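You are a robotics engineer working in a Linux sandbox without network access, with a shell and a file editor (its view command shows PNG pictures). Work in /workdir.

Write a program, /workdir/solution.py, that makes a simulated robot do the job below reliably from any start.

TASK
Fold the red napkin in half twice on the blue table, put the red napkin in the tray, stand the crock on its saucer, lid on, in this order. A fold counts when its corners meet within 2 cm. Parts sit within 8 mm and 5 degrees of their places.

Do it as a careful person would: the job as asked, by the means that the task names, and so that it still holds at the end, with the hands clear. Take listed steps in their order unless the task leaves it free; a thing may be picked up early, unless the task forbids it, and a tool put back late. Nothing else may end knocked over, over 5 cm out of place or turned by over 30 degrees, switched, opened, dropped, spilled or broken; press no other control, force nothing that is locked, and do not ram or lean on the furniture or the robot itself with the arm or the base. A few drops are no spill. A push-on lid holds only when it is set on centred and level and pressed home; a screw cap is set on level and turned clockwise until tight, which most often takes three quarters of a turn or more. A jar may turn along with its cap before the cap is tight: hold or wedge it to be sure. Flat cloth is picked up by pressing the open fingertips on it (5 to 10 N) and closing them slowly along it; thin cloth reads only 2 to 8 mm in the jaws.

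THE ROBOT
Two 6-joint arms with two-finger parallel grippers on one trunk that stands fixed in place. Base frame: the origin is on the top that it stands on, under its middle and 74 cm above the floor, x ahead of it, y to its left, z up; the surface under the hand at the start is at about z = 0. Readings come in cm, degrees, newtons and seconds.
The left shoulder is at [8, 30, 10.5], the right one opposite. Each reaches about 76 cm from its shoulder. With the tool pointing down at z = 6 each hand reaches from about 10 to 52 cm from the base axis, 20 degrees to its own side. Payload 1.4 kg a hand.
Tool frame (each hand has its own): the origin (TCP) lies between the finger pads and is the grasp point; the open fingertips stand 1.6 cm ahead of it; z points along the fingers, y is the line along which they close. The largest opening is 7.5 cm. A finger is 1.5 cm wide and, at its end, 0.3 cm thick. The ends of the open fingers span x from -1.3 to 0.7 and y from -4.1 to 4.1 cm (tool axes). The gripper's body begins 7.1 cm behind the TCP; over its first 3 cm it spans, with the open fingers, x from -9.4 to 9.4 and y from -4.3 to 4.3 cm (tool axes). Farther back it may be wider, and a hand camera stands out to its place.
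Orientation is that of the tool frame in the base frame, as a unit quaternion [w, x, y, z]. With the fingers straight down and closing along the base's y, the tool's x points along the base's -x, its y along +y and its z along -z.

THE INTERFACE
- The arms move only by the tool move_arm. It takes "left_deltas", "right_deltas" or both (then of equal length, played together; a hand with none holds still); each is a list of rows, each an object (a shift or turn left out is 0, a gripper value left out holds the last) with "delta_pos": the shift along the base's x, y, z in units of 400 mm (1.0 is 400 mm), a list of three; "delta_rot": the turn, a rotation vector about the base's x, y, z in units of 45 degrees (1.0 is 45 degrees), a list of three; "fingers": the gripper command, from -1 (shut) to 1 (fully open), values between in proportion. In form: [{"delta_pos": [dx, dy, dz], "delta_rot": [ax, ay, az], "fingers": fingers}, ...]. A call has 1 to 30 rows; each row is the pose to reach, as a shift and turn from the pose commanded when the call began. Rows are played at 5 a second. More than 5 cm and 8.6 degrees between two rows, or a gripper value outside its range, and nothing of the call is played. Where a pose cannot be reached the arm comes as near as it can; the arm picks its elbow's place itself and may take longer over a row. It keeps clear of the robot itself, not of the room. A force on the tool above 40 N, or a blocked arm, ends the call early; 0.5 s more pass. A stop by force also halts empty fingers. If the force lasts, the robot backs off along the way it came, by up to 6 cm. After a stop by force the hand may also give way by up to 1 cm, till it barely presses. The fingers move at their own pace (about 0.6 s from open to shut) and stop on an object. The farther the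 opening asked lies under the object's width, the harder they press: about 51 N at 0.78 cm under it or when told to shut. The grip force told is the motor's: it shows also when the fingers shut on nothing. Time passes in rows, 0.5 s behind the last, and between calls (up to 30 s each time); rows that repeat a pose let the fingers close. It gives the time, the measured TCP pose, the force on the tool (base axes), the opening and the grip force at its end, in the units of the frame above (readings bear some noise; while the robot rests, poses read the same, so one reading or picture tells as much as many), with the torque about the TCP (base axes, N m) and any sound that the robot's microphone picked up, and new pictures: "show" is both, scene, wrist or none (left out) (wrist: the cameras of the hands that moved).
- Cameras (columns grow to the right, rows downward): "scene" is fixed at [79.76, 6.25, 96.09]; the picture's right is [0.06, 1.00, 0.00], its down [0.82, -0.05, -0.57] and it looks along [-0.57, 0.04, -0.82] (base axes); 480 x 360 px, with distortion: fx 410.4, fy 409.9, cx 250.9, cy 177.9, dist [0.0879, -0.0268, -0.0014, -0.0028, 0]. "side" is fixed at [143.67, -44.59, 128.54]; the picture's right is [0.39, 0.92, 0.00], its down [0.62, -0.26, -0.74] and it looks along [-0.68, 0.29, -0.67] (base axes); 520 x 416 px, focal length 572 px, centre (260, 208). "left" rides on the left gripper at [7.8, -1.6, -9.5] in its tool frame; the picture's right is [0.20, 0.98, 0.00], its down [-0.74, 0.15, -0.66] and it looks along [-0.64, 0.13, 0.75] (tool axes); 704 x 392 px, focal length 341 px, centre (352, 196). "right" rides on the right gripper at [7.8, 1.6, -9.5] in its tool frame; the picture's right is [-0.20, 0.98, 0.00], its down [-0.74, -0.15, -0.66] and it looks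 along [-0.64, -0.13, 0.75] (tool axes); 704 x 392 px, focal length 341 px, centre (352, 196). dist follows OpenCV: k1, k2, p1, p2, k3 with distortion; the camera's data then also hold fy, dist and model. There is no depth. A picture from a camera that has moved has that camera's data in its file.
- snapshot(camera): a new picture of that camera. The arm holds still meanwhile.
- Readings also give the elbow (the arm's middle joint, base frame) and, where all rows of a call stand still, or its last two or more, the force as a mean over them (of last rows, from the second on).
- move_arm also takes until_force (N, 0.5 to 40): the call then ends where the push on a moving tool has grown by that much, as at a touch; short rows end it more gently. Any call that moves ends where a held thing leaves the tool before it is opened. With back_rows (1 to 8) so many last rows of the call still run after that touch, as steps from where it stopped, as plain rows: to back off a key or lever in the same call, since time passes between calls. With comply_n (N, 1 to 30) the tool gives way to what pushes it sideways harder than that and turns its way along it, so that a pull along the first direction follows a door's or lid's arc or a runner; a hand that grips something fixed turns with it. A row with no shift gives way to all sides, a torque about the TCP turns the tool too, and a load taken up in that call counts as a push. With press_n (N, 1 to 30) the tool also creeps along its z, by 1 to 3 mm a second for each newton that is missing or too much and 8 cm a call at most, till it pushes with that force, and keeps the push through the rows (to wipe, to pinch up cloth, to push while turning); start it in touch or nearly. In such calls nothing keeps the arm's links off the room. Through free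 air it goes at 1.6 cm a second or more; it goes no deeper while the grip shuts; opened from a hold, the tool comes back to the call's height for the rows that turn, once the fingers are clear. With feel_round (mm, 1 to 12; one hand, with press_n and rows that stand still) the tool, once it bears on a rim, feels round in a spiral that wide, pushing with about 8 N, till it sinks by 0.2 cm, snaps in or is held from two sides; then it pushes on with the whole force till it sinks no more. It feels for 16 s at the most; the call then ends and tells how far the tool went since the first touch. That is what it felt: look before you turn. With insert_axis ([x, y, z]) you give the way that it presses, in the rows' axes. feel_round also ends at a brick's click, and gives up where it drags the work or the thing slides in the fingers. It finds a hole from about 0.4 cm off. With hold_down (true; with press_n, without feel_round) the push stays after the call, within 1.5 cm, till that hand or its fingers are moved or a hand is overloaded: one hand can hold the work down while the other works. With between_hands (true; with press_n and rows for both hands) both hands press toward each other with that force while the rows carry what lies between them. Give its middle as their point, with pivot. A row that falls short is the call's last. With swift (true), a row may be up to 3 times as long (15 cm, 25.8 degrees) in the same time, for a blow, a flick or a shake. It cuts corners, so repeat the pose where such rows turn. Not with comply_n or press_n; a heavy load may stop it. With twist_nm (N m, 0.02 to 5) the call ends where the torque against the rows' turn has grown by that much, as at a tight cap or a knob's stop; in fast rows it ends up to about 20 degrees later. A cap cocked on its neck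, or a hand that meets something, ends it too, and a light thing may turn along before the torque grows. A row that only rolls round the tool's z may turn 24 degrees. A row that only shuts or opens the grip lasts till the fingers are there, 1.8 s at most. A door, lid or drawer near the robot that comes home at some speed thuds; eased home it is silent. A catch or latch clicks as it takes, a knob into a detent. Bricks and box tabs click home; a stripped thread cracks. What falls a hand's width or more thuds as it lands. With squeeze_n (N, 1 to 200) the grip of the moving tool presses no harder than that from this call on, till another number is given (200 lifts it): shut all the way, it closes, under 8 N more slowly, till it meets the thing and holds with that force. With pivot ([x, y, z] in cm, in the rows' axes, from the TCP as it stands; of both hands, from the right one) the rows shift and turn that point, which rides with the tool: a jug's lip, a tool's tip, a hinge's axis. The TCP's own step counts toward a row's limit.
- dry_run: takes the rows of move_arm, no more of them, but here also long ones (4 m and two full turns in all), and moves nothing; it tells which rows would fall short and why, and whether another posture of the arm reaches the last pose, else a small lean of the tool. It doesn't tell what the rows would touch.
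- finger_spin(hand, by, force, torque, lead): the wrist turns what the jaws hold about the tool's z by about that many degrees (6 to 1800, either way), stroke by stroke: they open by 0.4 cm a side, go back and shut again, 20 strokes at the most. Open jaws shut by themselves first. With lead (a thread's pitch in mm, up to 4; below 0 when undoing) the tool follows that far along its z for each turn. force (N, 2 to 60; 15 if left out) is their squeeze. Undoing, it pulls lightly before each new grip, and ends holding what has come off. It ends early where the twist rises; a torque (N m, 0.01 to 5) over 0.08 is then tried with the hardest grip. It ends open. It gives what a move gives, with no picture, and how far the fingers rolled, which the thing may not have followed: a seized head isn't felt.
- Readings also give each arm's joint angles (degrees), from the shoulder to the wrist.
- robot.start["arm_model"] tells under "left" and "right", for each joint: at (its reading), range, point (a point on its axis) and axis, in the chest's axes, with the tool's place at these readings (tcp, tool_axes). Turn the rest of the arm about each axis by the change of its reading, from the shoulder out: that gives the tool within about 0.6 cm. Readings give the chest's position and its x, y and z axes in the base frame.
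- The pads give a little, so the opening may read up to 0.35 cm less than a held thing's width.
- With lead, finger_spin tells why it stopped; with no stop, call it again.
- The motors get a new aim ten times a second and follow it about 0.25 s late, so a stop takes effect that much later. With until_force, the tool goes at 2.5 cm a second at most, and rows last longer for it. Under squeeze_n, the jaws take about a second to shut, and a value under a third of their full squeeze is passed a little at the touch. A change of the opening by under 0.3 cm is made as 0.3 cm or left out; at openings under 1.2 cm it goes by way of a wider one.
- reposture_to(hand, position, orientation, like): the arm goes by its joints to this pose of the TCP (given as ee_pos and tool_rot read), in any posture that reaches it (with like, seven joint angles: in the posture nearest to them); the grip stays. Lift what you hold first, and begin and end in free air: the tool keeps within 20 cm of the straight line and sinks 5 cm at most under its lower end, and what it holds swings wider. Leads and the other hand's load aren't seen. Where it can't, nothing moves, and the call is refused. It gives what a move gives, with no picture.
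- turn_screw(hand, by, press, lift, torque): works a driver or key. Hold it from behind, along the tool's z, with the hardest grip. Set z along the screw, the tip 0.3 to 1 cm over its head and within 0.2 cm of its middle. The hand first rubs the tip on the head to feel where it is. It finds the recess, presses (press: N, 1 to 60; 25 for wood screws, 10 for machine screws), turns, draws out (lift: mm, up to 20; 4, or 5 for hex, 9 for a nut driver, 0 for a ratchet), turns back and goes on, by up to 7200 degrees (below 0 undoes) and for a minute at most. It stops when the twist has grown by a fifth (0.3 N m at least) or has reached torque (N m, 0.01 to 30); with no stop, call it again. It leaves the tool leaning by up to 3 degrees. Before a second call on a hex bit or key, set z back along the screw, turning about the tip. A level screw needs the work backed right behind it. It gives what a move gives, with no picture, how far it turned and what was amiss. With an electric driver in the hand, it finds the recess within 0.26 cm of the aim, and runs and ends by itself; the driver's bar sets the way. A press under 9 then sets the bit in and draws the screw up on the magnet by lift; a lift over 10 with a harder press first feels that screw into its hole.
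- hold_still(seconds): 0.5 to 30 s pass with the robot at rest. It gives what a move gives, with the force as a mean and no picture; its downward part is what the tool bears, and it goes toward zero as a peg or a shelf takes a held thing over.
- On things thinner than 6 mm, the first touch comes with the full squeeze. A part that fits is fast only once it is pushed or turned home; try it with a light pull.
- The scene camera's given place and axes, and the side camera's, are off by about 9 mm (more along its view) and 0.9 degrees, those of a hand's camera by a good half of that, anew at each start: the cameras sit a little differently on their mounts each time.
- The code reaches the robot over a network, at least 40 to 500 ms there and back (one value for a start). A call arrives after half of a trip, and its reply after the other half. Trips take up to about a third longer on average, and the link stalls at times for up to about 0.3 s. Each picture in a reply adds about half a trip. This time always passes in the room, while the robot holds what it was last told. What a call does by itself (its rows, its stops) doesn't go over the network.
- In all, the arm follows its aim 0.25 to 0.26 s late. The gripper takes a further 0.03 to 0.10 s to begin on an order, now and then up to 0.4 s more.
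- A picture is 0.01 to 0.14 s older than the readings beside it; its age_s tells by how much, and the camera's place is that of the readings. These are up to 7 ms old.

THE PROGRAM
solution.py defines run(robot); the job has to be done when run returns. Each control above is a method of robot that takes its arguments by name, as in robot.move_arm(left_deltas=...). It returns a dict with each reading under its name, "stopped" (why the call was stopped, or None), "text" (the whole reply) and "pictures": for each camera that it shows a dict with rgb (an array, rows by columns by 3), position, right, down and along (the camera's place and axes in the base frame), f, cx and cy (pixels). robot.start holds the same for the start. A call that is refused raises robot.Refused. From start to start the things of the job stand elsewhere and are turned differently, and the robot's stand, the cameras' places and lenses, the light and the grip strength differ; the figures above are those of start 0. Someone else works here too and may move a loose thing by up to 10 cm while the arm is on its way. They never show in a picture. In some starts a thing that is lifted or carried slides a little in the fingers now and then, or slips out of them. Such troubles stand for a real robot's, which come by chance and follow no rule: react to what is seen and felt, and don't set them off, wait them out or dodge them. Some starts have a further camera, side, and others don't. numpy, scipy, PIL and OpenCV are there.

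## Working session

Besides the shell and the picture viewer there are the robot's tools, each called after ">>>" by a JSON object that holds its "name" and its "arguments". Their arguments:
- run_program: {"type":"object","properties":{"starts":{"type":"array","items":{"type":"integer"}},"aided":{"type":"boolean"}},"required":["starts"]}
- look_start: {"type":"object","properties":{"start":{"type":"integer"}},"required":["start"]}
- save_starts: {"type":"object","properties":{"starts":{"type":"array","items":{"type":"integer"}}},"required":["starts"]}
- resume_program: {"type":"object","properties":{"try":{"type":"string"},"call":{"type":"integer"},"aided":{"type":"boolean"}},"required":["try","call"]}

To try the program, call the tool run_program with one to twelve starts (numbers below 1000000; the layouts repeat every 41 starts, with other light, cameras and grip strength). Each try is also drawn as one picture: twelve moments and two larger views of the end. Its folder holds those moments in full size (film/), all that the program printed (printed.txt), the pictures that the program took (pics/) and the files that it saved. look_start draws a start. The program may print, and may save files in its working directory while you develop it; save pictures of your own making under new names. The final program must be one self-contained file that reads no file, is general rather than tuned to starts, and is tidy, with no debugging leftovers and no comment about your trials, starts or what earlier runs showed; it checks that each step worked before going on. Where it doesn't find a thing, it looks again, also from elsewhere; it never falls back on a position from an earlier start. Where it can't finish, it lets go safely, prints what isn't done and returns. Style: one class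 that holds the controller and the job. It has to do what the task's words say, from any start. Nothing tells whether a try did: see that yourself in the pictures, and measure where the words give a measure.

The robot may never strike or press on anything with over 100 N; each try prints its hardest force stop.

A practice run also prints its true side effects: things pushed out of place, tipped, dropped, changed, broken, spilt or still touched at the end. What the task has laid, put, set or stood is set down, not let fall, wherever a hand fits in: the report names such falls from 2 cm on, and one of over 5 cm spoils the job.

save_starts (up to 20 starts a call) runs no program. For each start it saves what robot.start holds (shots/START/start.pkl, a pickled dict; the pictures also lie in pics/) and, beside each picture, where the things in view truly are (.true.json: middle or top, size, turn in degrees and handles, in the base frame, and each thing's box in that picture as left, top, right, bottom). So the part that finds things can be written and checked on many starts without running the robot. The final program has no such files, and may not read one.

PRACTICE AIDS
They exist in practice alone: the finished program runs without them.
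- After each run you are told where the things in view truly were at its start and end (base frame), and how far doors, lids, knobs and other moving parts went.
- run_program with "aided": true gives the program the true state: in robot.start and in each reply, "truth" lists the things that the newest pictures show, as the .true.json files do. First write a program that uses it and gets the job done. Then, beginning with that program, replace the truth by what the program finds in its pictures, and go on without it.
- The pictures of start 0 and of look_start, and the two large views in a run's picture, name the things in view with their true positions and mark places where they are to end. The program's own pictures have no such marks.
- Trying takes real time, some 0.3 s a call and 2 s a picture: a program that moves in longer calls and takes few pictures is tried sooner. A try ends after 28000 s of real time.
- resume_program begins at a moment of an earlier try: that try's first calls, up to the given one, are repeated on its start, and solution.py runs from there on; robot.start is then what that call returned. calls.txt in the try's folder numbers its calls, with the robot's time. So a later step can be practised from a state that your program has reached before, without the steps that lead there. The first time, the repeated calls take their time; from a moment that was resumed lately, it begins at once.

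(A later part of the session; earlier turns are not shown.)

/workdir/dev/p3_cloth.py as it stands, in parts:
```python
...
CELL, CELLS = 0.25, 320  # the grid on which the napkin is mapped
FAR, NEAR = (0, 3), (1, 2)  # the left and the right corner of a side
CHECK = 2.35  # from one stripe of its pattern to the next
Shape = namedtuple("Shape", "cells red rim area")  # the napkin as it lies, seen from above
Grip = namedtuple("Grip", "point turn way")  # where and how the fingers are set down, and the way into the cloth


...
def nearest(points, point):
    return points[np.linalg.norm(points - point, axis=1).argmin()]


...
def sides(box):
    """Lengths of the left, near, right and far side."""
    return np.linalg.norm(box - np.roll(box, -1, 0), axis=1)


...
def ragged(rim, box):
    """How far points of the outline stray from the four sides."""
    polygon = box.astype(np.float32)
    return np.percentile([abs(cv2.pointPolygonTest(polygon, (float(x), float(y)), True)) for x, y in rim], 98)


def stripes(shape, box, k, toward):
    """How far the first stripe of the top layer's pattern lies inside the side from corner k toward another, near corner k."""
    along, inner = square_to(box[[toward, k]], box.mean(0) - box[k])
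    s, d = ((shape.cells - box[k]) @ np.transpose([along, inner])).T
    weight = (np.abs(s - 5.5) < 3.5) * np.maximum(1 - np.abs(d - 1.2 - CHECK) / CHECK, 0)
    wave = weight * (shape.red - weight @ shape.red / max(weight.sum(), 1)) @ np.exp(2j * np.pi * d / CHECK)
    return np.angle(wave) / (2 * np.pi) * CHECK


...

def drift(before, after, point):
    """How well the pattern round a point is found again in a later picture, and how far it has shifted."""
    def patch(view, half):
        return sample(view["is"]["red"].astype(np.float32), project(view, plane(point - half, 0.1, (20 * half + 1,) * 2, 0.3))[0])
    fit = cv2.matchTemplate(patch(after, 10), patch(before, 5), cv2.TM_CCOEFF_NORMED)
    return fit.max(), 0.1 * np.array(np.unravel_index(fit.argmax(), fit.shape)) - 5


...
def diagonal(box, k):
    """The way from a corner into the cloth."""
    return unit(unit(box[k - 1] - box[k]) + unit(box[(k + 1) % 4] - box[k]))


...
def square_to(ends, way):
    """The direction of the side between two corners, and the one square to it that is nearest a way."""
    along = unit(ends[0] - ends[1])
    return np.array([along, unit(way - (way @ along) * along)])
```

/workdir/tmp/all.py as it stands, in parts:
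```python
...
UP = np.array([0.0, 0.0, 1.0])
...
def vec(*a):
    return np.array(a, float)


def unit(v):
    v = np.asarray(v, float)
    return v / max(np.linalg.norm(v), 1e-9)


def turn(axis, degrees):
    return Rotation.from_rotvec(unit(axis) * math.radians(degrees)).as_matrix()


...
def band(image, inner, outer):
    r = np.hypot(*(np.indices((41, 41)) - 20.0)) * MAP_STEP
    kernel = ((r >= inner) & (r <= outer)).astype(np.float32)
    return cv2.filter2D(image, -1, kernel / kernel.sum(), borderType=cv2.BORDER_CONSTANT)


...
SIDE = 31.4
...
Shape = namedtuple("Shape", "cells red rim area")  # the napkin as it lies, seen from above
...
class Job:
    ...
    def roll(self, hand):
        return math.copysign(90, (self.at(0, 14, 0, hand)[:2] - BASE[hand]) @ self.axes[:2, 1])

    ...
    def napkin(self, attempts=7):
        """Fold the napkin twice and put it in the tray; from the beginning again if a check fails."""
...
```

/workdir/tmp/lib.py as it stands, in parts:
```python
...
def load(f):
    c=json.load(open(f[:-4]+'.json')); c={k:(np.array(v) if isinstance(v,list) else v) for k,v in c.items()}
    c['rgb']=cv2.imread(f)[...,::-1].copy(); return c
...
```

```bash
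cd /workdir; cat dev/xh.py; echo ------; cat dev/x17.py; echo ------; cat dev/x21.py; echo -----; cat dev/dev_tail.py; echo ----; cat tmp/tc7.py; echo ----; cat tmp/tc8.py; echo ---; cat tmp/tc6.py
```

```text
def resume(j):
    import base64, zlib
    key = min(RESUME, key=lambda k: abs(k[0] - j.state["time"]) + abs(k[1] - j.state["left_ee_pos"][0]))
    d = RESUME[key]
    j.errors = {k: np.array(v) for k, v in d["errors"].items()}
    j.places = {k: None if v is None else np.array(v) for k, v in d["places"].items()}
    j.aim = {h: forward(h, np.array(q)) for h, q in d["aim"].items()}
    j.jaws = {h: 0.0 if j.width(h) < 1.2 else j.width(h) for h in HANDS}
    for k, v in d["zone"].items():
        setattr(j, k, np.array(v) if isinstance(v, list) else v)
    top = np.frombuffer(zlib.decompress(base64.b64decode(d["top"])), np.uint8).reshape(MAP_SHAPE).copy()
    j.inside = cv2.distanceTransform(top, cv2.DIST_L2, 3) * MAP_STEP - 1
    pickle.dump(("zone", j.calls, dict(middle=j.middle, axes=j.axes, near=j.near, far=j.far, inside=j.inside)), j.trace)
    j.log("resume", d["name"], d["k"])
    return d["k"]


def own(j):
    return np.array(j.truth["red napkin"]["own_corners"])


def meet(j):
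    C = own(j)
    D = np.linalg.norm(C[:, None] - C[None], axis=2)
    return round(float(min(max(D[0, 1], D[2, 3]), max(D[1, 2], D[3, 0]))), 1), round(float(D.max()), 1)


def ev(j, tag, **kw):
    pickle.dump(("ev", j.calls, tag, dict(kw, C=own(j), t=j.state["time"])), j.trace)
    j.trace.flush()


def pairs(j, tag):
    C = own(j)
    m = meet(j)
    if m[1] < 12:
        b = C[:, 2].argmin()
        j.log("P", tag, m, *[np.round(c - C[0] * (1, 1, 0), 1) for c in C], "top", j.truth["red napkin"]["top_z"])
    else:
        ps = min(([(0, 1), (3, 2)], [(1, 2), (0, 3)]), key=lambda ps: sum(np.linalg.norm(C[a] - C[b]) for a, b in ps))
        j.log("P", tag, m, *[f"{a}-{b} {np.round(C[a, :2] - C[b, :2], 1)} z {C[a, 2]} {C[b, 2]} at {C[b, :2]}" for a, b in ps], "top", j.truth["red napkin"]["top_z"])
------


def experiment(j):
    k = int(os.getcwd().split("start")[-1]) // 41
    mapper, release, pinch, stroke = j.map_napkin, j.release, j.pinch, j.stroke

    def note(tag, **kw):
        j.look("scene")
        pairs(j, tag)
        ev(j, tag, **kw)

    def check(shape, box, length, marks):
        short = np.array([(pattern(shape, box, c) - m + 0.6) % CHECK - 0.6 for c, m in marks.items()])
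        try:
            Job.check(j, shape, box, length, marks)
            j.log("NEAT yes", meet(j), brief(short))
        except Unfinished:
            j.log("NEAT no", meet(j), brief(short))
        ev(j, "check", box=box, length=length, marks=marks, short=short)
        if meet(j)[0] > 3.2 or length < 20 and meet(j)[1] > 5:
            raise Unfinished("truly bad")

    def spy_map(*a, **kw):
        if j.state["time"] > LIMIT + 230 * j.folding:
            raise TimeoutError()
        return mapper(*a, **kw)

    def spy_release(hands):
        note("held", tips={h: j.tip(h) for h in hands}, z={h: j.pose(h)[1][:, 2] for h in hands})
        release(hands)
        note("released")

    def spy_stroke(grips):
        stroke(grips)
        if j.folding:
            note("stroked", grips={h: tuple(g) for h, g in grips.items()})

    def spy_pinch(grips, *a, **kw):
        r = pinch(grips, *a, **kw)
        if j.folding:
            if len(r) == 1:
                j.look(*r)
            note("pinched", spots=r, w={h: j.width(h) for h in r}, tips={h: j.tip(h) for h in r}, grips={h: tuple(g) for h, g in grips.items()})
        return r
    j.check, j.map_napkin, j.release, j.pinch, j.stroke, j.folding = check, spy_map, spy_release, spy_pinch, spy_stroke, False
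    j.prepare()
    while j.state["time"] < LIMIT:
        try:
            j.folding = False
            shape, square, grips = j.spread()
            j.folding = True
            k += 1
            j.KIND, j.GRIP = (("edge", 5.0), ("corner", 4.5), ("edge", 6.5))[k % 3]
            j.TILT = (30, 55)[k % 2]
            j.log("variant", j.KIND, j.GRIP, j.TILT)
            marks = [pattern(shape, square, c) for c in range(4)]
            ev(j, "flat", box=square, marks=marks, variant=(j.KIND, j.GRIP, j.TILT))
            guess = j.fold_once(square, grips)
            ev(j, "guess", box=guess)
            box = j.square_up(guess, marks)
            j.log("FOLD1", meet(j))
            box, mark = j.fold_again(box, marks)
            j.log("FOLD2", meet(j))
            ev(j, "fold2", box=box)
            box = j.to_tray(box, mark)
            j.log("TRAY", meet(j), j.truth["red napkin"]["centre"], j.truth["tray"]["centre"])
            ev(j, "tray", box=box)
            j.places["napkin"] = vec(*box.mean(0), 0)
        except TimeoutError:
            break
        except Exception as e:
            j.log(repr(e) if isinstance(e, Unfinished) else traceback.format_exc()[-500:])
            try:
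                j.put_down()
                j.search("napkin")
            except Unfinished as e:
                j.log("AGAIN", repr(e))
    j.put_down()


LIMIT = 420
------


def experiment(j):
    try:
        trial(j)
    finally:
        print("".join(l[:150].rstrip() + "\n" for l in open("log.txt") if " P " in l or "] shut" in l or "!" in l and "joint 6" not in l or "variant" in l or "] tug" in l))


def trial(j):
    resume(j)
    j.log("variant", OPEN, INSIDE, HIGH, LEAN, BACK, TUG)
    j.look("scene")
    C = own(j)
    shape = j.map_napkin(HANDS, ring(j.places["napkin"], 10, 1.0), sharp=4.0)
    box = corners(shape, j.axes[:, 0])
    box = np.roll(box, -np.linalg.norm(box - C[:, :2].mean(0), axis=1).argmin(), 0)
    if (box[3] - box[0])[1] < (box[1] - box[0])[1]:
        box = box[[0, 3, 2, 1]]
    j.log("box", brief(box))

    def note(tag, *cams):
        for c in cams or ("scene",):
            j.look(c)
        pairs(j, tag)
    pairs(j, "before")
    hand = "left"
    inner = square_to(box[2:], box[0] - box[3])[1]
    edge = box[2:].mean(0)
    j.rest("right")
    grip = j.edge_grip(hand, edge + (INSIDE - 0.75 * OPEN) * inner, inner, OPEN, 4, other=REST["right"], askew=20)
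    j.pinch({hand: grip}, OPEN, within=0.2)
    j.say(hand, "shut")
    note("lifted", hand)
    tray, spot, R = j.places["tray"], j.tip(hand)[:2], j.pose(hand)[1]
    way = max((turn(UP, tray[2] + 90 * k)[:2, 0] for k in range(4)), key=lambda w: w @ (unit(tray[:2] - spot) - 0.5 * inner))
    end = tray[:2] + 9.0 * way
    far = np.linalg.norm(end - spot)
    curve = bezier([spot, spot - far / 4 * inner, end - far / 2.5 * way, end], 9)
    left = np.r_[np.cumsum(np.linalg.norm(np.diff(curve, axis=0), axis=1)[::-1])[::-1], 0]
    stops = []
    for k in range(1, 9):
        ahead = unit(curve[min(k + 1, 8)] - curve[k - 1]) if k < 8 else way
        upright = tool(heading(R[:, 1]) - 90 + wrap(heading(way) - heading(-inner)) * min(1, k / 6))
        stops.append((vec(*curve[k], min(HIGH, 2.6 + left[k] / 3)), turn(np.cross(UP, vec(*ahead, 0)), LEAN) @ upright))
    j.carry({hand: stops}, step=2.0)
    note("held", hand)
    for s, z in BACK:
        j.carry({hand: [(vec(*(end - s * way), z), upright)]}, step=1.0)
        note(f"back {(end - j.tip(hand)[:2]) @ way:.1f}", hand)
    j.let_go([hand], 3.0)
    shape = j.map_napkin([hand], ring(tray, 10, 1.6), sharp=4.0)
    pairs(j, "tray")
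    for inset, opening, firmer in TUG:
        C = own(j)
        D, goal = C[TOP, :2], np.delete(C, TOP, 0)[:, :2].mean(0)
        into = unit(vec(*j.truth["red napkin"]["centre"][:2]) - D)
        point = D + inset * into
        across = vec(-into[1], into[0]) if opening < 0 else into
        opening = abs(opening)
        R = j.stance(hand, point, across, opening, REST["right"], askew=20)
        depth = j.press({hand: Grip(point, R, across)}, opening, within=0.2, firmer=firmer)[hand]
        j.log("tug", goal - D, "force", j.state["left_force"])
        widths = np.linspace(opening, 1.3, 3)[1:]
        j.play({hand: [j.aimed(hand)] * 3}, {hand: np.r_[widths, 0]})
        j.nudge({hand: (depth + 1.0) * UP})
        j.log("tug width", j.width(hand))
        note("pinched", hand)
        j.nudge({hand: vec(*(goal - D), 0)}, step=1.0)
        j.nudge({hand: vec(0, 0, -1.0 - depth / 2)}, step=1.0)
        note("moved", hand)
        j.play({hand: [j.aimed(hand)] * 3}, {hand: np.linspace(1.3, opening + 0.5, 3)})
        j.nudge({hand: 7 * UP})
        shape = j.map_napkin([hand], ring(tray, 10, 1.6), sharp=4.0)
        pairs(j, "tugged")


-----


import pickle, time, traceback, os
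np.set_printoptions(precision=2, suppress=True, linewidth=200)
NAMES = {"saucer": "saucer", "lid": "crock lid", "crock": "soup crock", "tray": "tray", "napkin": "red napkin"}


class Spy:
    """Passes calls on to the robot and notes what comes back."""
    def __init__(self, robot, job):
        self._r, self._j, self.start, self.Refused = robot, job, robot.start, robot.Refused

    def __getattr__(self, name):
        def call(**kw):
            r = getattr(self._r, name)(**kw)
            self._j.note(name, kw, r)
            return r
        return call


def brief(x):
    if isinstance(x, np.ndarray):
        return str(np.round(x, 1).tolist()) if x.size < 10 else "..."
    if isinstance(x, dict) and "rgb" in x:
        return "view"
    if isinstance(x, dict):
        return "{" + " ".join(f"{k[0]}:{brief(v)}" for k, v in x.items()) + "}"
    if isinstance(x, Shape):
        return f"shape{x.area:.0f}"
    if isinstance(x, (tuple, list)):
        return "(" + " ".join(brief(v) for v in x if not (isinstance(v, np.ndarray) and v.shape == (3, 3))) + ")"
    if isinstance(x, float):
        return f"{x:.2f}"
    return "" if callable(x) else str(x)


class Dev(Job):
    def __init__(self, robot):
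        self.truth, self.calls, self.shots, self.t0, self.depth = {}, 0, 0, time.time(), 0
        self.logf = open("log.txt", "w")
        self.trace = open("trace.pkl", "wb")
        super().__init__(Spy(robot, self))
        self.calls = -1
        self.note("start", {}, robot.start)

    def note(self, name, kw, r):
        self.calls += 1
        for t in r.get("truth") or []:
            old = self.truth.get(t["name"])
            if old and t["name"] in ("saucer", "crock lid", "soup crock", "tray") and np.linalg.norm(np.subtract(old["centre"], t["centre"])) > 0.25:
                self.log("   moved", t["name"], old["centre"], t["centre"], "tilt", t["tilt"])
            self.truth[t["name"]] = t
        if name not in ("snapshot", "start"):
            extra = [l[:220] for l in r["text"].split("\n") if not l.startswith(("left_", "right_", "time", "chest", "left joints", "right joints", "stops so far"))]
            if extra:
                self.log("   !", name, extra)
            if "left_ee_pos" in r:
                pickle.dump(("move", self.calls, {h: self.aimed(h) for h in HANDS}, {k: v for k, v in r.items() if k not in ("pictures", "text")}), self.trace)

    def log(self, *a):
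        print(f"[{self.calls} {self.state['time']:.0f}s]" + " " * self.depth, *a, file=self.logf, flush=True)

    def view(self, name, picture):
        v = super().view(name, picture)
        pickle.dump(("view", self.calls, name, {k: x for k, x in picture.items() if k != "rgb"}, {k: x for k, x in self.state.items() if k not in ("pictures", "text")},
                     {k: x.copy() for k, x in self.errors.items()}, {k: None if x is None else np.array(x) for k, x in self.places.items()}, dict(self.truth)), self.trace)
        self.trace.flush()
        v["call"] = self.calls
        return v

    def say(self, h, tag=""):
        p, R = self.pose(h)
        self.log(tag, h, p, "lag", self.reading(h)[0] - self.aim[h][0], "F", self.state.get(h + "_mean force", self.state[h + "_force"]), "w", self.width(h))

    def nap(self, tag=""):
        t = self.truth.get("red napkin")
        if t:
            C = np.array(t["own_corners"])
            d = lambda a, b: round(float(np.linalg.norm(C[a] - C[b])), 1)
            self.log("   nap", tag, t["own_corners"], t["lies_open"], t["top_z"], "sides", d(0, 1), d(2, 3), "|", d(1, 2), d(3, 0), "diag", d(0, 2), d(1, 3))
            return C

    def report_places(self):
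        self.log("errors", self.errors["left"], self.errors["right"])
        if self.truth:
            self.log("place err", *[f"{n} {self.places[n][:2] - self.truth[NAMES[n]]['centre'][:2]}" for n in STUFF], "yaw", self.places["tray"][2])

    def survey(self):
        super().survey()
        self.report_places()

    def plan_zone(self):
        r = super().plan_zone()
        self.log("zone", self.middle, heading(self.axes[:, 0]), self.near, r)
        pickle.dump(("zone", self.calls, dict(middle=self.middle, axes=self.axes, near=self.near, far=self.far, inside=self.inside)), self.trace)
        return r

    def map_napkin(self, hands, guess, matters=None, **kw):
        shape = super().map_napkin(hands, guess, matters, **kw)
        box = corners(shape, self.axes[:, 0])
        self.log(f"map area {shape.area:.0f}", "box", brief(box), "sides", sides(box), "blunt", blunt(shape, box), f"ragged {ragged(shape.rim, box):.2f}")
        self.nap()
        pickle.dump(("shape", self.calls, tuple(shape), self.truth.get("red napkin")), self.trace)
        return shape

    def pinch(self, grips, opening, *a, **kw):
        spots = super().pinch(grips, opening, *a, **kw)
        for h in grips:
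            R = grips[h][1]
            self.log("pinch", h, brief(grips[h][0]), "at", spots[h], "op", opening, "y", brief(R[:, 1]), "z", brief(R[:, 2]), "w", self.width(h), offs(self, h))
        return spots

    def let_go(self, hands, *a):
        self.log("let_go", {h: brief(self.tip(h)) for h in hands}); self.nap("held")
        return super().let_go(hands, *a)

    def locate(self, name, hand):
        view = super().locate(name, hand); p = self.places[name]
        t = self.truth.get(NAMES[name])
        self.log("locate", name, hand, p, *(["err", p[:2] - t["centre"][:2], "foot", t["foot_top_z"], "tilt", t["tilt"]] if t else []))
        return view

    def watch(self, *a):
        moved = super().watch(*a)
        if moved:
            self.log("WATCH", {n: self.places[n] for n in moved})
        return moved

    def set_down(self, name, hand, *a):
        self.look(hand)
        super().set_down(name, hand, *a)
        self.say(hand, "down")
        t = self.truth.get(NAMES[name])
        if t:
            self.log("down", t["centre"], t["foot_top_z"], t["tilt"])


def traced(name):
    inner = getattr(Dev, name)

    def call(self, *a, **kw):
        self.log(">", name, *map(brief, a))
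        self.depth += 1
        try:
            r = inner(self, *a, **kw)
        except Unfinished as e:
            self.log("X", name, e)
            raise
        finally:
            self.depth -= 1
        if r is not None:
            self.log("<", name, brief(r))
        return r
    setattr(Dev, name, call)


for _n in ("spread", "open_out", "draw_out", "lay_out", "take_side", "shove", "smooth", "fold_once", "square_up", "fold_again", "to_tray", "put_down", "stack", "move", "make_way", "lay", "park"):
    if hasattr(Dev, _n):
        traced(_n)


def offs(j, h):
    if "red napkin" not in j.truth:
        return ""
    d = np.linalg.norm(np.array(j.truth["red napkin"]["own_corners"]) - j.tip(h), axis=1)
    return f"corner {d.argmin()} at {d.min():.1f}"


def run(robot):
    job = Dev(robot)
    try:
        experiment(job)
    except Exception:
        job.log(traceback.format_exc())
        print("EXC")
    job.log("real", round(time.time() - job.t0))
----
exec(open('/workdir/tmp/rep.py').read())
np.set_printoptions(precision=1,suppress=True,linewidth=200,floatmode='fixed',sign=' ')
def corner_axes(box,k):
    d=diagonal(box,k); a=unit(box[3-k]-box[k]); return np.array([turn(UP,45*np.sign(d[0]*a[1]-d[1]*a[0])*s)[:2,:2]@d for s in (1,-1)])
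def cands(shape,box,k,hems):
    axes=corner_axes(box,k); n=72; ij=np.round((shape.cells-shape.cells[0])/CELL).astype(int); c=np.round((box[k]-shape.cells[0])/CELL).astype(int); origin=shape.cells[0]+(c-n)*CELL
    ij=ij-c+n; ok=((ij>=0)&(ij<=2*n)).all(1); m,red=np.zeros((2,2*n+1,2*n+1),np.float32); m[tuple(ij[ok].T)]=1; red[tuple(ij[ok].T)]=shape.red[ok]
    blur=lambda x:cv2.GaussianBlur(x*m,(0,0),1.6/CELL)/np.maximum(cv2.GaussianBlur(m,(0,0),1.6/CELL),1e-3)
    r=red-blur(red); I=m*r/np.sqrt(blur(r*r)+1e-4); g=CELL*(np.indices((65,65)).transpose(1,2,0)-32); ALL=[]
    f=lambda im,k:cv2.filter2D(im,-1,k.astype(np.float32),borderType=cv2.BORDER_CONSTANT)
    for a in range(-28,29,4):
        uv=g@turn(UP,a)[:2,:2]@axes.T; w=np.clip(2.2*np.cos(2*np.pi*(uv-hems)/CHECK),-1,1); S=[]
        for e in (0,1):
            for row in (0,1):
                win=(np.floor((uv[...,e]-.15)/CHECK)==row)&(np.abs(uv[...,1-e]-1.5-CHECK)<CHECK)
                T=(w.sum(2)+0.35*w.prod(2)); T=(T-T[win].mean())*win; S.append(f(I,T/np.sqrt((T**2).sum()*win.sum())))
        win=((uv>0.3).all(2)&(uv<6).all(2)&(uv.sum(2)>2))
        ALL.append(S+[f(1-m,win*CELL**2),np.full(I.shape,a)])
    ALL=np.array(ALL); tot=ALL[:,:4].mean(1); S=np.take_along_axis(ALL,tot.argmax(0)[None,None],0)[0]; tot=tot.max(0)
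    pk=(tot==cv2.dilate(tot,np.ones((5,5))))&(tot>0.25)
    out=[(axes@(origin+vec(i,j)*CELL-box[k]),S[:,i,j]) for i,j in np.argwhere(pk)]
    return [o for o in out if o[0].max()<8 and o[0].min()>-3],axes
if __name__=='__main__':
    D=pickle.load(open('tmp/tcc.pkl','rb'))
    for o in D: o['cands'],o['axes']=cands(Shape(*o['shape']),o['box'],0,o['hems'])
    pickle.dump(D,open('tmp/tcc.pkl','wb'))
----
exec(open('/workdir/tmp/rep.py').read())
np.set_printoptions(precision=1,suppress=True,linewidth=200,floatmode='fixed',sign=' ')
for o in pickle.load(open('tmp/tcc.pkl','rb')):
    if o['name'][:2]<sys.argv[1] or o['kind']!=int(sys.argv[2]): continue
    ok=[(p.sum(),n) for n,(p,S) in enumerate(o['cands']) if S[:4].min()>.6 and S[4]<.5]; L=lambda c:o['axes']@(c[:2]-o['box'][0])
    p,S=o['cands'][min(ok)[1]] if ok else (vec(9,9),np.zeros(6)); s=sides(o['box'])
    print(f"{o['name']:12}{'T' if o['intray'] else ' '} est {p} {S[:4].min():.2f} a{S[5]:3.0f} true {L(o['top'])} z{o['top'][2]:.1f} low",*map(L,o['low']),f"L {s[3]:.1f} {s[1]:.1f} W {s[0]:.1f} {s[2]:.1f} rag {ragged(Shape(*o['shape']).rim,o['box']):.1f}",'!!' if np.linalg.norm(p-L(o['top']))>1.1 else '')
---
# rebuild maps with the present code, with ordered boxes and hems
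exec(open('/workdir/tmp/dsl.py').read())
mark=lambda a,b:-.33 if {a,b} in ({0,1},{0,3}) else .88
out=[]; half=None
for s in states():
    if s['run'][:3]=='025': continue
    points=plane(np.array(s['centre'][:2])-CELL*CELLS/2,CELL,(CELLS,CELLS),0.6 if s['kind']==1 else 1.0+.6*s['intray'])
    ev,red=np.zeros((2,CELLS,CELLS)),np.zeros((CELLS,CELLS))
    for v in s['views']:
        t=log_colours(v['rgb'])-v['base']; view=dict(v,tints=t); view['is']=materials(t)
        new=cloth_evidence(view,points,[]); ev,red=np.maximum(ev,new[:2]),np.where(new[0]>ev[0],new[2],red)
    shape=shape_of(points[...,:2],silhouette(*ev),red); box0=corners(shape,vec(1,0,0)); C=s['C']
    if s['kind']==1: half=s
    for i,low in ([(p[0],[p[1]]) for p in s['pairs']] if s['kind']==1 else [(s['ids'][3],s['ids'][:3])]):
        box=np.roll(box0,-np.linalg.norm(box0-C[low+[i],:2].mean(0),axis=1).argmin(),0)
        if s['kind']==1:
            j=[p[0] for p in s['pairs'] if p[0]!=i][0]; other=low[0]; flip=np.linalg.norm(box[1]-box[0])>np.linalg.norm(box[3]-box[0])
        else:
            A,B,Cc,Dd=s['ids']; j,other=A,Cc
            if s['run'][:3]>'026': e=0
            else:
                H=half['C']; c=np.array(half['centre'][:2]); a,b=(H[A]-H[Dd])[:2],c-H[Dd,:2]; e=0 if a[0]*b[1]-a[1]*b[0]<0 else 1
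            flip=e==0
        if flip: box=box[[0,3,2,1]]
        out.append(dict(name=f"{s['run'][1:3]}_{s['run'][9:]}:{s['call']}",kind=s['kind'],intray=s['intray'],shape=tuple(shape),box=box,hems=vec(mark(i,other),mark(i,j)),top=C[i]-(0,0,.6*s['intray']),low=C[low]-(0,0,.6*s['intray'])))
pickle.dump(out,open('tmp/tcc.pkl','wb')); print(len(out))
```

```bash
cd /workdir; timeout 200 python3 tmp/tc8.py 26 1 | cut -c1-150 | head -120
```

```text
26_1804:150   est [-0.0  1.6] 0.87 a  0 true [ 0.7  2.0] z1.3 low [-0.1 -0.0] L 31.1 31.7 W 16.2 15.7 rag 0.4 
26_1804:150   est [ 0.9  0.4] 0.75 a -4 true [ 1.9  1.5] z1.0 low [ 0.5  0.2] L 31.1 31.7 W 15.7 16.2 rag 0.4 !!
26_1804:167   est [ 0.1  1.7] 0.93 a  0 true [ 0.4  1.6] z1.3 low [ 0.4 -0.0] L 31.1 31.9 W 16.4 16.0 rag 0.6 
26_1804:167   est [ 0.8  0.9] 0.76 a  0 true [ 1.3  0.8] z1.1 low [ 0.6  0.1] L 31.1 31.9 W 16.0 16.4 rag 0.6 
26_1804:301   est [ 9.0  9.0] 0.00 a  0 true [-16.8  -7.1] z1.1 low [-19.7  -9.7] L 6.5 6.5 W 3.2 3.3 rag 1.4 !!
26_1804:301   est [ 9.0  9.0] 0.00 a  0 true [ 2.4 -1.0] z2.1 low [ 0.4  1.3] L 6.5 6.5 W 3.3 3.2 rag 1.4 !!
26_1806:175   est [ 0.1  2.4] 0.84 a  0 true [ 1.5  0.9] z1.6 low [-0.2  0.1] L 30.9 32.2 W 16.1 15.8 rag 0.7 !!
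26_1806:175   est [ 0.1  0.6] 0.61 a  0 true [ 1.2  2.0] z1.5 low [ 0.5 -0.1] L 30.9 32.2 W 15.8 16.1 rag 0.7 !!
26_1806:191   est [ 0.8 -0.4] 0.81 a  4 true [ 1.0 -0.2] z1.4 low [-0.3 -0.4] L 30.5 31.9 W 15.9 15.5 rag 0.7 
26_1806:191   est [ 0.0  0.4] 0.84 a  0 true [ 0.6  1.0] z1.7 low [ 0.6 -0.1] L 30.5 31.9 W 15.5 15.9 rag 0.7 
26_1807:150   est [-0.3  0.2] 0.83 a  0 true [ 0.6  0.6] z0.2 low [-0.0  0.2] L 30.5 32.3 W 15.6 16.4 rag 0.9 
26_1807:150   est [ 0.5 -0.0] 0.62 a  4 true [ 1.0 -0.1] z1.3 low [ 0.4  0.2] L 30.5 32.3 W 16.4 15.6 rag 0.9 
26_1807:166   est [ 0.1  0.1] 0.86 a  0 true [ 0.3  0.1] z0.3 low [ 0.6 -0.2] L 30.5 31.9 W 16.1 15.8 rag 0.5 
26_1807:166   est [ 0.8 -0.1] 0.81 a  4 true [ 0.9 -0.4] z1.0 low [ 0.3  0.1] L 30.5 31.9 W 15.8 16.1 rag 0.5 
26_1809:239   est [ 0.1  0.7] 0.86 a  0 true [ 0.4  0.7] z1.8 low [ 0.7  0.6] L 30.4 32.3 W 15.8 15.6 rag 0.4 
26_1809:239   est [-0.2  0.6] 0.87 a  0 true [ 0.8  1.2] z1.2 low [ 0.1 -0.3] L 30.4 32.3 W 15.6 15.8 rag 0.4 !!
26_1809:255   est [-0.1  0.2] 0.87 a  0 true [-0.2 -0.1] z1.2 low [ 0.2 -0.1] L 30.1 32.3 W 15.7 16.0 rag 0.8 
26_1809:255   est [ 0.1  0.6] 0.86 a  0 true [ 0.5  0.9] z1.0 low [ 0.5  0.0] L 30.1 32.3 W 16.0 15.7 rag 0.8 
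26_1813:144   est [-0.1 -0.2] 0.78 a  0 true [ 0.1  0.0] z0.4 low [ 0.1  0.1] L 30.3 31.7 W 15.5 16.3 rag 0.8 
26_1813:144   est [ 0.4 -0.2] 0.83 a  4 true [ 0.5  0.4] z0.2 low [-0.4  0.0] L 30.3 31.7 W 16.3 15.5 rag 0.8 
26_1813:159   est [-0.1 -0.1] 0.83 a  0 true [ 0.0  0.0] z0.4 low [-0.1  0.1] L 30.8 31.4 W 15.4 16.0 rag 0.4 
26_1813:159   est [ 0.7 -0.0] 0.85 a  4 true [ 0.7  0.5] z0.2 low [-0.0  0.1] L 30.8 31.4 W 16.0 15.4 rag 0.4 
26_1813:171   est [ 0.1 -0.1] 0.85 a  0 true [ 0.5  0.3] z0.3 low [ 0.4  0.4] L 30.8 31.7 W 15.6 16.0 rag 0.6 
26_1813:171   est [ 0.4 -0.3] 0.79 a  4 true [ 0.5  0.4] z0.2 low [-0.5 -0.0] L 30.8 31.7 W 16.0 15.6 rag 0.6 
26_1813:185   est [-0.1  0.1] 0.87 a  0 true [ 0.2  0.2] z0.1 low [ 0.1  0.3] L 30.9 31.6 W 15.9 15.4 rag 0.4 
26_1813:185   est [ 0.6 -0.1] 0.84 a  4 true [ 0.6 -0.4] z0.1 low [-0.1 -0.3] L 30.9 31.6 W 15.4 15.9 rag 0.4 
26_1815:155   est [-0.1  0.9] 0.74 a  0 true [ 0.2  0.7] z0.7 low [ 0.4  0.5] L 30.7 31.4 W 16.3 15.7 rag 0.4 
26_1815:155   est [ 0.8  0.5] 0.80 a  0 true [ 0.6  0.6] z0.7 low [-0.1  0.2] L 30.7 31.4 W 15.7 16.3 rag 0.4 
26_1815:167   est [ 0.2  0.3] 0.81 a -4 true [ 0.1  0.1] z0.7 low [ 0.3 -0.1] L 30.5 31.7 W 15.7 15.9 rag 0.5 
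26_1815:167   est [ 0.7  0.5] 0.93 a  0 true [ 0.5  0.6] z0.8 low [-0.2  0.1] L 30.5 31.7 W 15.9 15.7 rag 0.5 
26_1815:183   est [-0.2  0.7] 0.72 a  0 true [ 0.2  0.4] z0.7 low [ 0.4  0.3] L 30.9 32.6 W 16.1 15.9 rag 0.3 
26_1815:183   est [ 0.8  0.5] 0.78 a  0 true [ 0.6  0.5] z0.5 low [-0.2  0.3] L 30.9 32.6 W 15.9 16.1 rag 0.3 
26_1815:199   est [ 0.2  0.2] 0.81 a -4 true [ 0.4  0.0] z0.5 low [ 0.7 -0.3] L 31.2 32.1 W 15.8 15.7 rag 0.5 
26_1815:199   est [ 0.8  0.8] 0.83 a  0 true [ 0.6  0.5] z0.5 low [-0.2  0.1] L 31.2 32.1 W 15.7 15.8 rag 0.5 
26_1817:164   est [ 0.1  0.7] 0.81 a  0 true [ 0.3  1.5] z1.1 low [ 0.6  0.5] L 30.9 32.0 W 15.8 16.4 rag 0.4 
26_1817:164   est [ 0.3  1.5] 0.97 a  0 true [ 1.4  2.6] z1.0 low [ 0.4  0.5] L 30.9 32.0 W 16.4 15.8 rag 0.4 !!
26_1817:180   est [ 0.1  0.9] 0.65 a  0 true [ 0.3  1.8] z1.1 low [ 0.5  0.7] L 31.0 32.1 W 16.3 16.2 rag 0.5 
26_1817:180   est [ 0.4  1.5] 0.91 a  0 true [ 1.4  2.7] z1.0 low [ 0.2  0.5] L 31.0 32.1 W 16.2 16.3 rag 0.5 !!
26_1817:197   est [-0.1  0.3] 0.82 a  0 true [ 0.0  0.5] z1.0 low [ 0.2 -0.3] L 29.8 32.0 W 15.9 16.0 rag 0.5 
26_1817:197   est [ 0.7  1.0] 0.86 a  4 true [ 0.6  1.5] z1.2 low [ 0.1 -0.0] L 29.8 32.0 W 16.0 15.9 rag 0.5 
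26_1819:153   est [-0.1  0.3] 0.85 a  0 true [ 0.0  0.1] z0.3 low [ 0.3 -0.4] L 30.5 31.8 W 15.7 16.0 rag 0.4 
26_1819:153   est [ 0.6  1.2] 0.83 a  4 true [ 1.4  2.4] z1.0 low [-0.5  0.0] L 30.5 31.8 W 16.0 15.7 rag 0.4 !!
26_1819:167   est [ 0.4  0.2] 0.75 a -4 true [ 0.1 -0.2] z0.2 low [ 0.5 -0.6] L 30.5 31.9 W 15.7 15.9 rag 0.5 
26_1819:167   est [ 0.2  1.4] 0.85 a  0 true [ 0.9  1.5] z1.1 low [-0.3  0.0] L 30.5 31.9 W 15.9 15.7 rag 0.5 
26_1826:175   est [-0.0  1.6] 0.92 a  4 true [ 1.1  2.5] z1.6 low [ 0.8  0.4] L 30.8 31.9 W 16.7 15.7 rag 0.6 !!
26_1826:175   est [ 0.8  0.9] 0.90 a -4 true [ 0.7  0.7] z0.2 low [ 0.2  0.1] L 30.8 31.9 W 15.7 16.7 rag 0.6 
26_1826:191   est [ 0.3  1.6] 0.81 a  8 true [ 0.3  1.7] z1.4 low [ 0.5 -0.2] L 30.9 31.4 W 16.3 16.2 rag 0.6 
26_1826:191   est [ 0.9  0.6] 0.94 a -4 true [ 1.0  0.7] z0.2 low [ 0.4  0.2] L 30.9 31.4 W 16.2 16.3 rag 0.6 
26_1834:196   est [ 0.4  0.5] 0.82 a  4 true [ 0.5  0.0] z0.1 low [ 0.5  0.8] L 31.2 32.1 W 16.1 15.8 rag 0.6 
26_1834:196   est [ 0.0 -0.2] 0.88 a  0 true [ 0.7  0.6] z1.7 low [ 0.9  0.4] L 31.2 32.1 W 15.8 16.1 rag 0.6 
26_1834:210   est [ 0.4  0.0] 0.87 a  4 true [ 0.6 -0.2] z0.1 low [ 0.6  0.6] L 31.1 32.2 W 16.0 15.9 rag 0.8 
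26_1834:210   est [ 0.3 -0.3] 0.86 a  4 true [ 0.1 -0.1] z0.9 low [ 0.7  0.1] L 31.1 32.2 W 15.9 16.0 rag 0.8 
```

```bash
cd /workdir; cp -r dev dev_bak037; cat tmp/ed.py | head -30; cat tmp/v.sh; cat dev/build.sh; cat > tmp/e1.py <<'EOF'
import re
s=open('/workdir/dev/p3_cloth.py').read()
a=s.index('def stripes('); b=s.index('def drift(')
new='''def hems(shape, square):
    """How far the pattern's first stripe lies inside the left, near, right and far edge of the flat napkin."""
    fit = []
    for ends in zip(square, np.roll(square, -1, 0)):
        inside = (shape.cells - ends[0]) @ square_to(ends, square.mean(0) - ends[0])[1]
        weight = np.maximum(1 - np.abs(inside - 1.2 - CHECK) / CHECK, 0)
        fit.append(weight * (shape.red - weight @ shape.red / weight.sum()) @ np.cos(2 * np.pi * (inside - HEMS[0]) / CHECK))
    return np.array([HEMS[int(fit[k] < fit[k - 2])] for k in range(4)])


def top_corner(shape, corner, axes, hem):
    """The outermost place near a corner of the outline where the pattern runs as at a corner of the cloth; or None.

    The axes point along the two edges that meet there, and hem tells how far along each the first stripe lies.
    """
    def scan(image, kernel):
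        return cv2.filter2D(image, -1, kernel.astype(np.float32), borderType=cv2.BORDER_CONSTANT)

    def mean(image):
        return ndimage.gaussian_filter(image * mask, 1.6 / CELL) / np.maximum(ndimage.gaussian_filter(mask, 1.6 / CELL), 1e-3)
    origin = nearest(shape.cells, corner) - 64 * CELL
    index = np.round((shape.cells - origin) / CELL).astype(int)
    used = (np.abs(index - 64) <= 64).all(1)
    mask, red = np.zeros((2, 129, 129), np.float32)
    mask[tuple(index[used].T)], red[tuple(index[used].T)] = 1, shape.red[used]
    red -= mean(red)
    red *= mask / np.sqrt(mean(red ** 2) + 1e-4)
    fits = []
    for angle in range(-28, 29, 4):
        uv = CELL * (np.indices((65, 65)).transpose(1, 2, 0) - 32) @ turn(UP, angle)[:2, :2] @ axes.T
        stripes = np.clip(2.2 * np.cos(2 * np.pi * (uv - hem) / CHECK), -1, 1)
        checks = stripes.sum(2) + 0.35 * stripes.prod(2)
        bands = [((uv[..., e] - 0.15) // CHECK == row) & (np.abs(uv[..., 1 - e] - 1.5 - CHECK) < CHECK) for e in (0, 1) for row in (0, 1)]
        fits.append([scan(red, (checks - checks[band].mean()) * band / checks[band].std() / band.sum()) for band in bands])
        fits[-1].append(scan(1 - mask, (np.abs(uv - 3.15) < 2.85).all(2) * (uv.sum(2) > 2) * CELL ** 2))
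    total = np.array(fits)[:, :4].mean(1)
    *bands, bare = np.take_along_axis(np.array(fits), total.argmax(0)[None, None], 0)[0]
    peaks = total.max(0) == ndimage.maximum_filter(total.max(0), 5)
    found = (origin + CELL * np.argwhere(peaks & (np.min(bands, axis=0) > TAU) & (bare < 0.5)) - corner) @ axes.T
    return min(found[(np.abs(found - 2.5) < 5.5).all(1)], key=sum, default=None)


def misfit(shape, box, k, hem, size):
    """The top layer's corner at corner k of a napkin folded to this size, and its way to the corners beneath; or None."""
    edges, middle = box[[3 - k, k ^ 1]] - box[k], diagonal(box, k)
    axes = np.array([unit(middle + unit(edge - (edge @ middle) * middle)) for edge in edges])
    top = top_corner(shape, box[k], axes, hem)
    if top is None:
        return None
    # Where the outline is too long for the folds, the top layer sticks out and hides the corners beneath.
    hidden = np.maximum(np.linalg.norm(edges, axis=1) - size - np.maximum(top, 0), 0)
    return box[k] + top @ axes, (hidden + 0.3 - top) @ axes


'''
s=s[:a]+new+s[b:]
s=s.replace('''CHECK = 2.35  # from one stripe of its pattern to the next
''','''CHECK = 2.35  # from one stripe of its pattern to the next
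HEMS = (-0.33, 0.88)  # how far the first stripe lies inside one edge, and inside the opposite one
TAU = 0.6
''')
open('/workdir/dev/p3_cloth.py','w').write(s)
EOF
python3 tmp/e1.py; head -20 tmp/rep.py
```

```text
def edit(p, pairs):
    p='/workdir/'+p; s=open(p).read()
    for a,b in pairs:
        assert s.count(a)==1,(p,a,s.count(a))
        s=s.replace(a,b)
    open(p,'w').write(s)
def between(p,a,b,new):
    p='/workdir/'+p; s=open(p).read(); i=s.index(a); k=s.index(b,i) if b else len(s)
    open(p,'w').write(s[:i]+new+s[k:])
#!/bin/bash
cd /workdir; cp dev/$1 dev/xv.py; echo "$2" >> dev/xv.py; dev/build.sh xv.py
#!/bin/bash
# build.sh [experiment file]: without an argument the final program
cd /workdir/dev
if [ -z "$1" ]; then cat p[0-9]*.py main.py > ../solution.py; else cat p[0-9]*.py dev_tail.py res.py xh.py "$1" > ../solution.py; fi
python3 -m py_compile ../solution.py && date
cd /tmp && python3 -c "import sys; sys.path.insert(0,'/workdir'); import solution; print('import ok')"
import json,glob,pickle,sys,os
open('/workdir/tmp/all.py','w').write(''.join(open(_f).read() for _f in sorted(glob.glob('/workdir/dev/p[0-9]*.py')))); exec(compile(open('/workdir/tmp/all.py').read(),'/workdir/tmp/all.py','exec'))
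np.set_printoptions(precision=2,suppress=True,linewidth=200)
NAMES = {"saucer": "saucer", "lid": "crock lid", "crock": "soup crock", "tray": "tray", "napkin": "red napkin"}
def things(s):
    T={}
    for f in glob.glob(f'/workdir/shots/{s}/pics/*.true.json') or glob.glob(f'/workdir/shots/{s%41}/pics/*.true.json'):
        for t in json.load(open(f))['things']: T[t['name']]=t
    return T
class FakeRobot:
    def __init__(s,start): s.start=start
def trace(run):
    out=[]
    with open(f'/workdir/runs/{run}/trace.pkl','rb') as f:
        while True:
            try: out.append(pickle.load(f))
            except Exception: return out
def replay(run,calls=None,fresh=False):
    """job, views as they were (or with zero errors when fresh)"""
    tr=[t for t in trace(run) if t[0]=='view']; j=Job(FakeRobot(tr[0][4])); V=[]
```

```bash
cd /workdir; cat > tmp/tc9.py <<'EOF'
exec(open('/workdir/tmp/rep.py').read())
import time
np.set_printoptions(precision=1,suppress=True,linewidth=200,floatmode='fixed',sign=' ')
D=[o for o in pickle.load(open('tmp/tcc.pkl','rb')) if o['name'][:2]>='26' and sides(o['box']).min()>10]
res={}
for TAU in (0.6,0.5):
    t0=time.time()
    for n,o in enumerate(D):
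        size=vec(SIDE if o['kind']==1 else SIDE/2,SIDE/2)+.3
        r=misfit(Shape(*o['shape']),o['box'],0,o['hems'],size)
        res[TAU,n]=r
    print(TAU,(time.time()-t0)/len(D))
for n,o in enumerate(D):
    true=o['low'][:,:2].mean(0)-o['top'][:2]
    e=[None if res[T,n] is None else np.linalg.norm(res[T,n][1]-true) for T in (0.6,0.5)]
    if any(x is None or x>1.0 for x in e):
        s=sides(o['box']); ax=np.array([unit(o['box'][3]-o['box'][0]),unit(o['box'][1]-o['box'][0])])
        print(f"{o['name']:12}",o['kind'],'T' if o['intray'] else ' ','true',ax@true,*[None if res[T,n] is None else ax@res[T,n][1] for T in (.6,.5)],f"z{o['top'][2]:.1f} L {s[3]:.1f} {s[1]:.1f} W {s[0]:.1f} {s[2]:.1f} rag {ragged(Shape(*o['shape']).rim,o['box']):.1f}")
for kind in (1,2):
  for T in (.6,.5):
    E=np.array([np.array([unit(o['box'][3]-o['box'][0]),unit(o['box'][1]-o['box'][0])])@(res[T,n][1]-(o['low'][:,:2].mean(0)-o['top'][:2])) for n,o in enumerate(D) if o['kind']==kind and res[T,n] is not None])
    print(kind,T,len(E),sum(o['kind']==kind for o in D),'median',np.median(E,0),'pct',np.percentile(np.linalg.norm(E,axis=1),[50,75,90]))
EOF
timeout 500 python3 tmp/tc9.py
```

```text
0.6 0.11817786807105654
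0.5 0.11594502131144206
26_1804:150  1   true [-0.8 -2.0] [ 0.4 -1.4] [ 0.4 -1.4] z1.3 L 31.1 31.7 W 16.2 15.7 rag 0.4
26_1804:150  1   true [-1.3 -1.2] [-0.6 -0.1] [-0.6 -0.1] z1.0 L 31.1 31.7 W 15.7 16.2 rag 0.4
26_1804:245  2 T true [-3.6  2.1] [-3.7  1.1] [-3.7  1.1] z0.1 L 17.8 15.6 W 17.9 15.0 rag 1.9
26_1804:258  2 T true [-2.8  1.0] [-5.1  1.0] [-5.1  1.0] z0.1 L 17.2 16.3 W 13.5 16.5 rag 1.3
26_1806:175  1   true [-1.7 -0.8] [ 0.2 -2.1] [ 0.2  0.2] z1.6 L 30.9 32.2 W 16.1 15.8 rag 0.7
26_1806:175  1   true [-0.7 -2.1] [ 0.2 -0.3] [ 0.2 -0.3] z1.5 L 30.9 32.2 W 15.8 16.1 rag 0.7
26_1806:191  1   true [-1.3 -0.1] [-0.5  0.7] [-0.5  0.7] z1.4 L 30.5 31.9 W 15.9 15.5 rag 0.7
26_1806:191  1   true [ 0.0 -1.1] [ 0.3 -0.1] [ 0.3 -0.1] z1.7 L 30.5 31.9 W 15.5 15.9 rag 0.7
26_1806:265  2 T true [-2.6  1.3] [-3.5  0.3] [ 0.4 -3.1] z0.1 L 17.6 15.2 W 17.0 15.0 rag 1.5
26_1806:289  2 T true [-2.6  1.3] [-3.5  0.2] [ 0.4 -3.0] z0.1 L 17.6 16.0 W 16.7 14.7 rag 1.4
26_1806:299  2 T true [-2.7  1.3] [-3.5  0.2] [-3.5  0.2] z0.1 L 17.6 15.9 W 16.6 14.9 rag 1.4
26_1806:309  2 T true [-2.7  1.3] [-3.4  0.2] [-3.4  0.2] z0.1 L 17.6 15.9 W 16.6 14.8 rag 1.4
26_1807:150  1   true [-0.6 -0.4] [ 0.6  0.1] [ 0.6  0.1] z0.2 L 30.5 32.3 W 15.6 16.4 rag 0.9
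26_1807:207  2   true [ 0.8 -0.2] [-0.5 -0.0] [-0.5 -0.0] z1.0 L 16.4 16.3 W 16.6 16.0 rag 1.0
26_1809:239  1   true [-0.7 -1.5] [ 0.5 -0.3] [ 0.5 -0.3] z1.2 L 30.4 32.3 W 15.6 15.8 rag 0.4
26_1809:322  2 T true [-0.6  2.5] [-5.4  2.5] [-1.5 -2.1] z0.6 L 12.4 14.4 W 18.1 14.3 rag 0.9
26_1813:144  1   true [-0.9 -0.3] [-0.1  0.7] [-0.1  0.7] z0.2 L 30.3 31.7 W 16.3 15.5 rag 0.8
26_1813:171  1   true [-0.9 -0.4] [-0.1  0.6] [-0.1  0.6] z0.2 L 30.8 31.7 W 16.0 15.6 rag 0.6
26_1813:221  2   true [ 0.2 -0.1] [-1.2  0.8] [-1.2  0.8] z0.4 L 17.1 17.1 W 16.4 16.3 rag 1.5
26_1813:262  2 T true [-1.4  1.1] [-1.3 -1.3] [-1.3 -1.3] z0.3 L 15.6 16.4 W 16.4 15.9 rag 1.2
26_1813:265  2 T true [-1.4  1.1] [-1.7  2.1] [-1.7  2.1] z0.3 L 15.5 16.3 W 17.3 15.7 rag 1.6
26_1815:237  2   true [-0.4  1.6] [-1.0  2.4] [-1.0  2.4] z0.2 L 16.1 16.7 W 17.9 16.1 rag 1.8
26_1815:279  2 T true [-1.5  2.1] [-1.2  1.1] [-1.2  1.1] z0.1 L 15.1 16.5 W 17.0 15.2 rag 1.0
26_1817:164  1   true [-1.0 -2.1] [ 0.0 -1.2] [ 0.0 -1.2] z1.0 L 30.9 32.0 W 16.4 15.8 rag 0.4
26_1817:180  1   true [-1.1 -2.2] [-0.1 -1.2] [-0.1 -1.2] z1.0 L 31.0 32.1 W 16.2 16.3 rag 0.5
26_1819:153  1   true [-1.8 -2.3] [-0.3 -0.9] [-0.3 -0.9] z1.0 L 30.5 31.8 W 16.0 15.7 rag 0.4
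26_1819:167  1   true [-1.1 -1.5] [ 0.1 -1.1] [ 0.1 -1.1] z1.1 L 30.5 31.9 W 15.9 15.7 rag 0.5
26_1819:205  2   true [-7.1 -3.9] [-2.2 -3.8] [ 0.2 -5.5] z0.7 L 15.7 15.5 W 16.7 16.3 rag 1.0
26_1819:214  2   true [-7.1 -3.7] [ 0.1 -5.7] [ 0.1 -5.7] z0.7 L 15.7 15.4 W 16.4 16.7 rag 1.0
26_1819:227  2   true [-6.9 -3.6] [-7.3  0.8] [-2.2 -3.4] z0.9 L 15.3 15.8 W 13.6 13.5 rag 4.8
26_1826:231  2   true [-0.1  0.9] [-2.4  0.2] [-2.4  0.2] z0.9 L 16.6 15.2 W 16.3 16.3 rag 0.4
26_1826:282  2 T true [-6.9  2.4] [-3.5 -3.3] [-6.1  0.5] z0.1 L 19.6 12.5 W 15.5 19.0 rag 3.2
26_1834:281  2 T true [-3.1  0.6] [-7.1 -7.2] [ 1.1 -3.6] z0.4 L 17.8 15.0 W 16.1 14.8 rag 0.5
31_1804:8    2   true [-0.7  0.9] [-3.5  0.8] [-0.7  0.8] z0.2 L 16.9 15.7 W 16.6 16.3 rag 0.7
32_1804:8    2   true [-0.7  0.9] [-3.5  0.8] [-0.7  0.8] z0.2 L 16.9 15.7 W 16.6 16.3 rag 0.7
32_1804:28   2 T true [-3.6  1.8] [-3.8  0.8] [-3.8  0.8] z0.1 L 17.4 14.8 W 17.9 15.3 rag 1.7
33_1804:25   2 T true [-7.1  3.2] [-5.3 -0.6] [-5.3 -0.6] z0.1 L 20.2 14.1 W 15.0 20.2 rag 3.7
34_1804:8    2   true [-0.7  0.9] [-3.3  0.7] [-0.9  1.1] z0.2 L 16.9 15.7 W 16.6 16.3 rag 0.6
34_1804:31   2 T true [-3.1  3.5] [-2.0 -0.6] [-2.0 -0.6] z0.1 L 16.3 14.2 W 20.2 15.5 rag 2.6
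1 0.6 50 50 median [ 0.2  0.4] pct [ 0.6  1.1  1.4]
1 0.5 50 50 median [ 0.2  0.5] pct [ 0.6  1.1  1.4]
2 0.6 55 55 median [-0.2 -0.1] pct [ 1.0  1.9  4.4]
2 0.5 55 55 median [-0.1 -0.2] pct [ 0.9  1.5  4.7]
```

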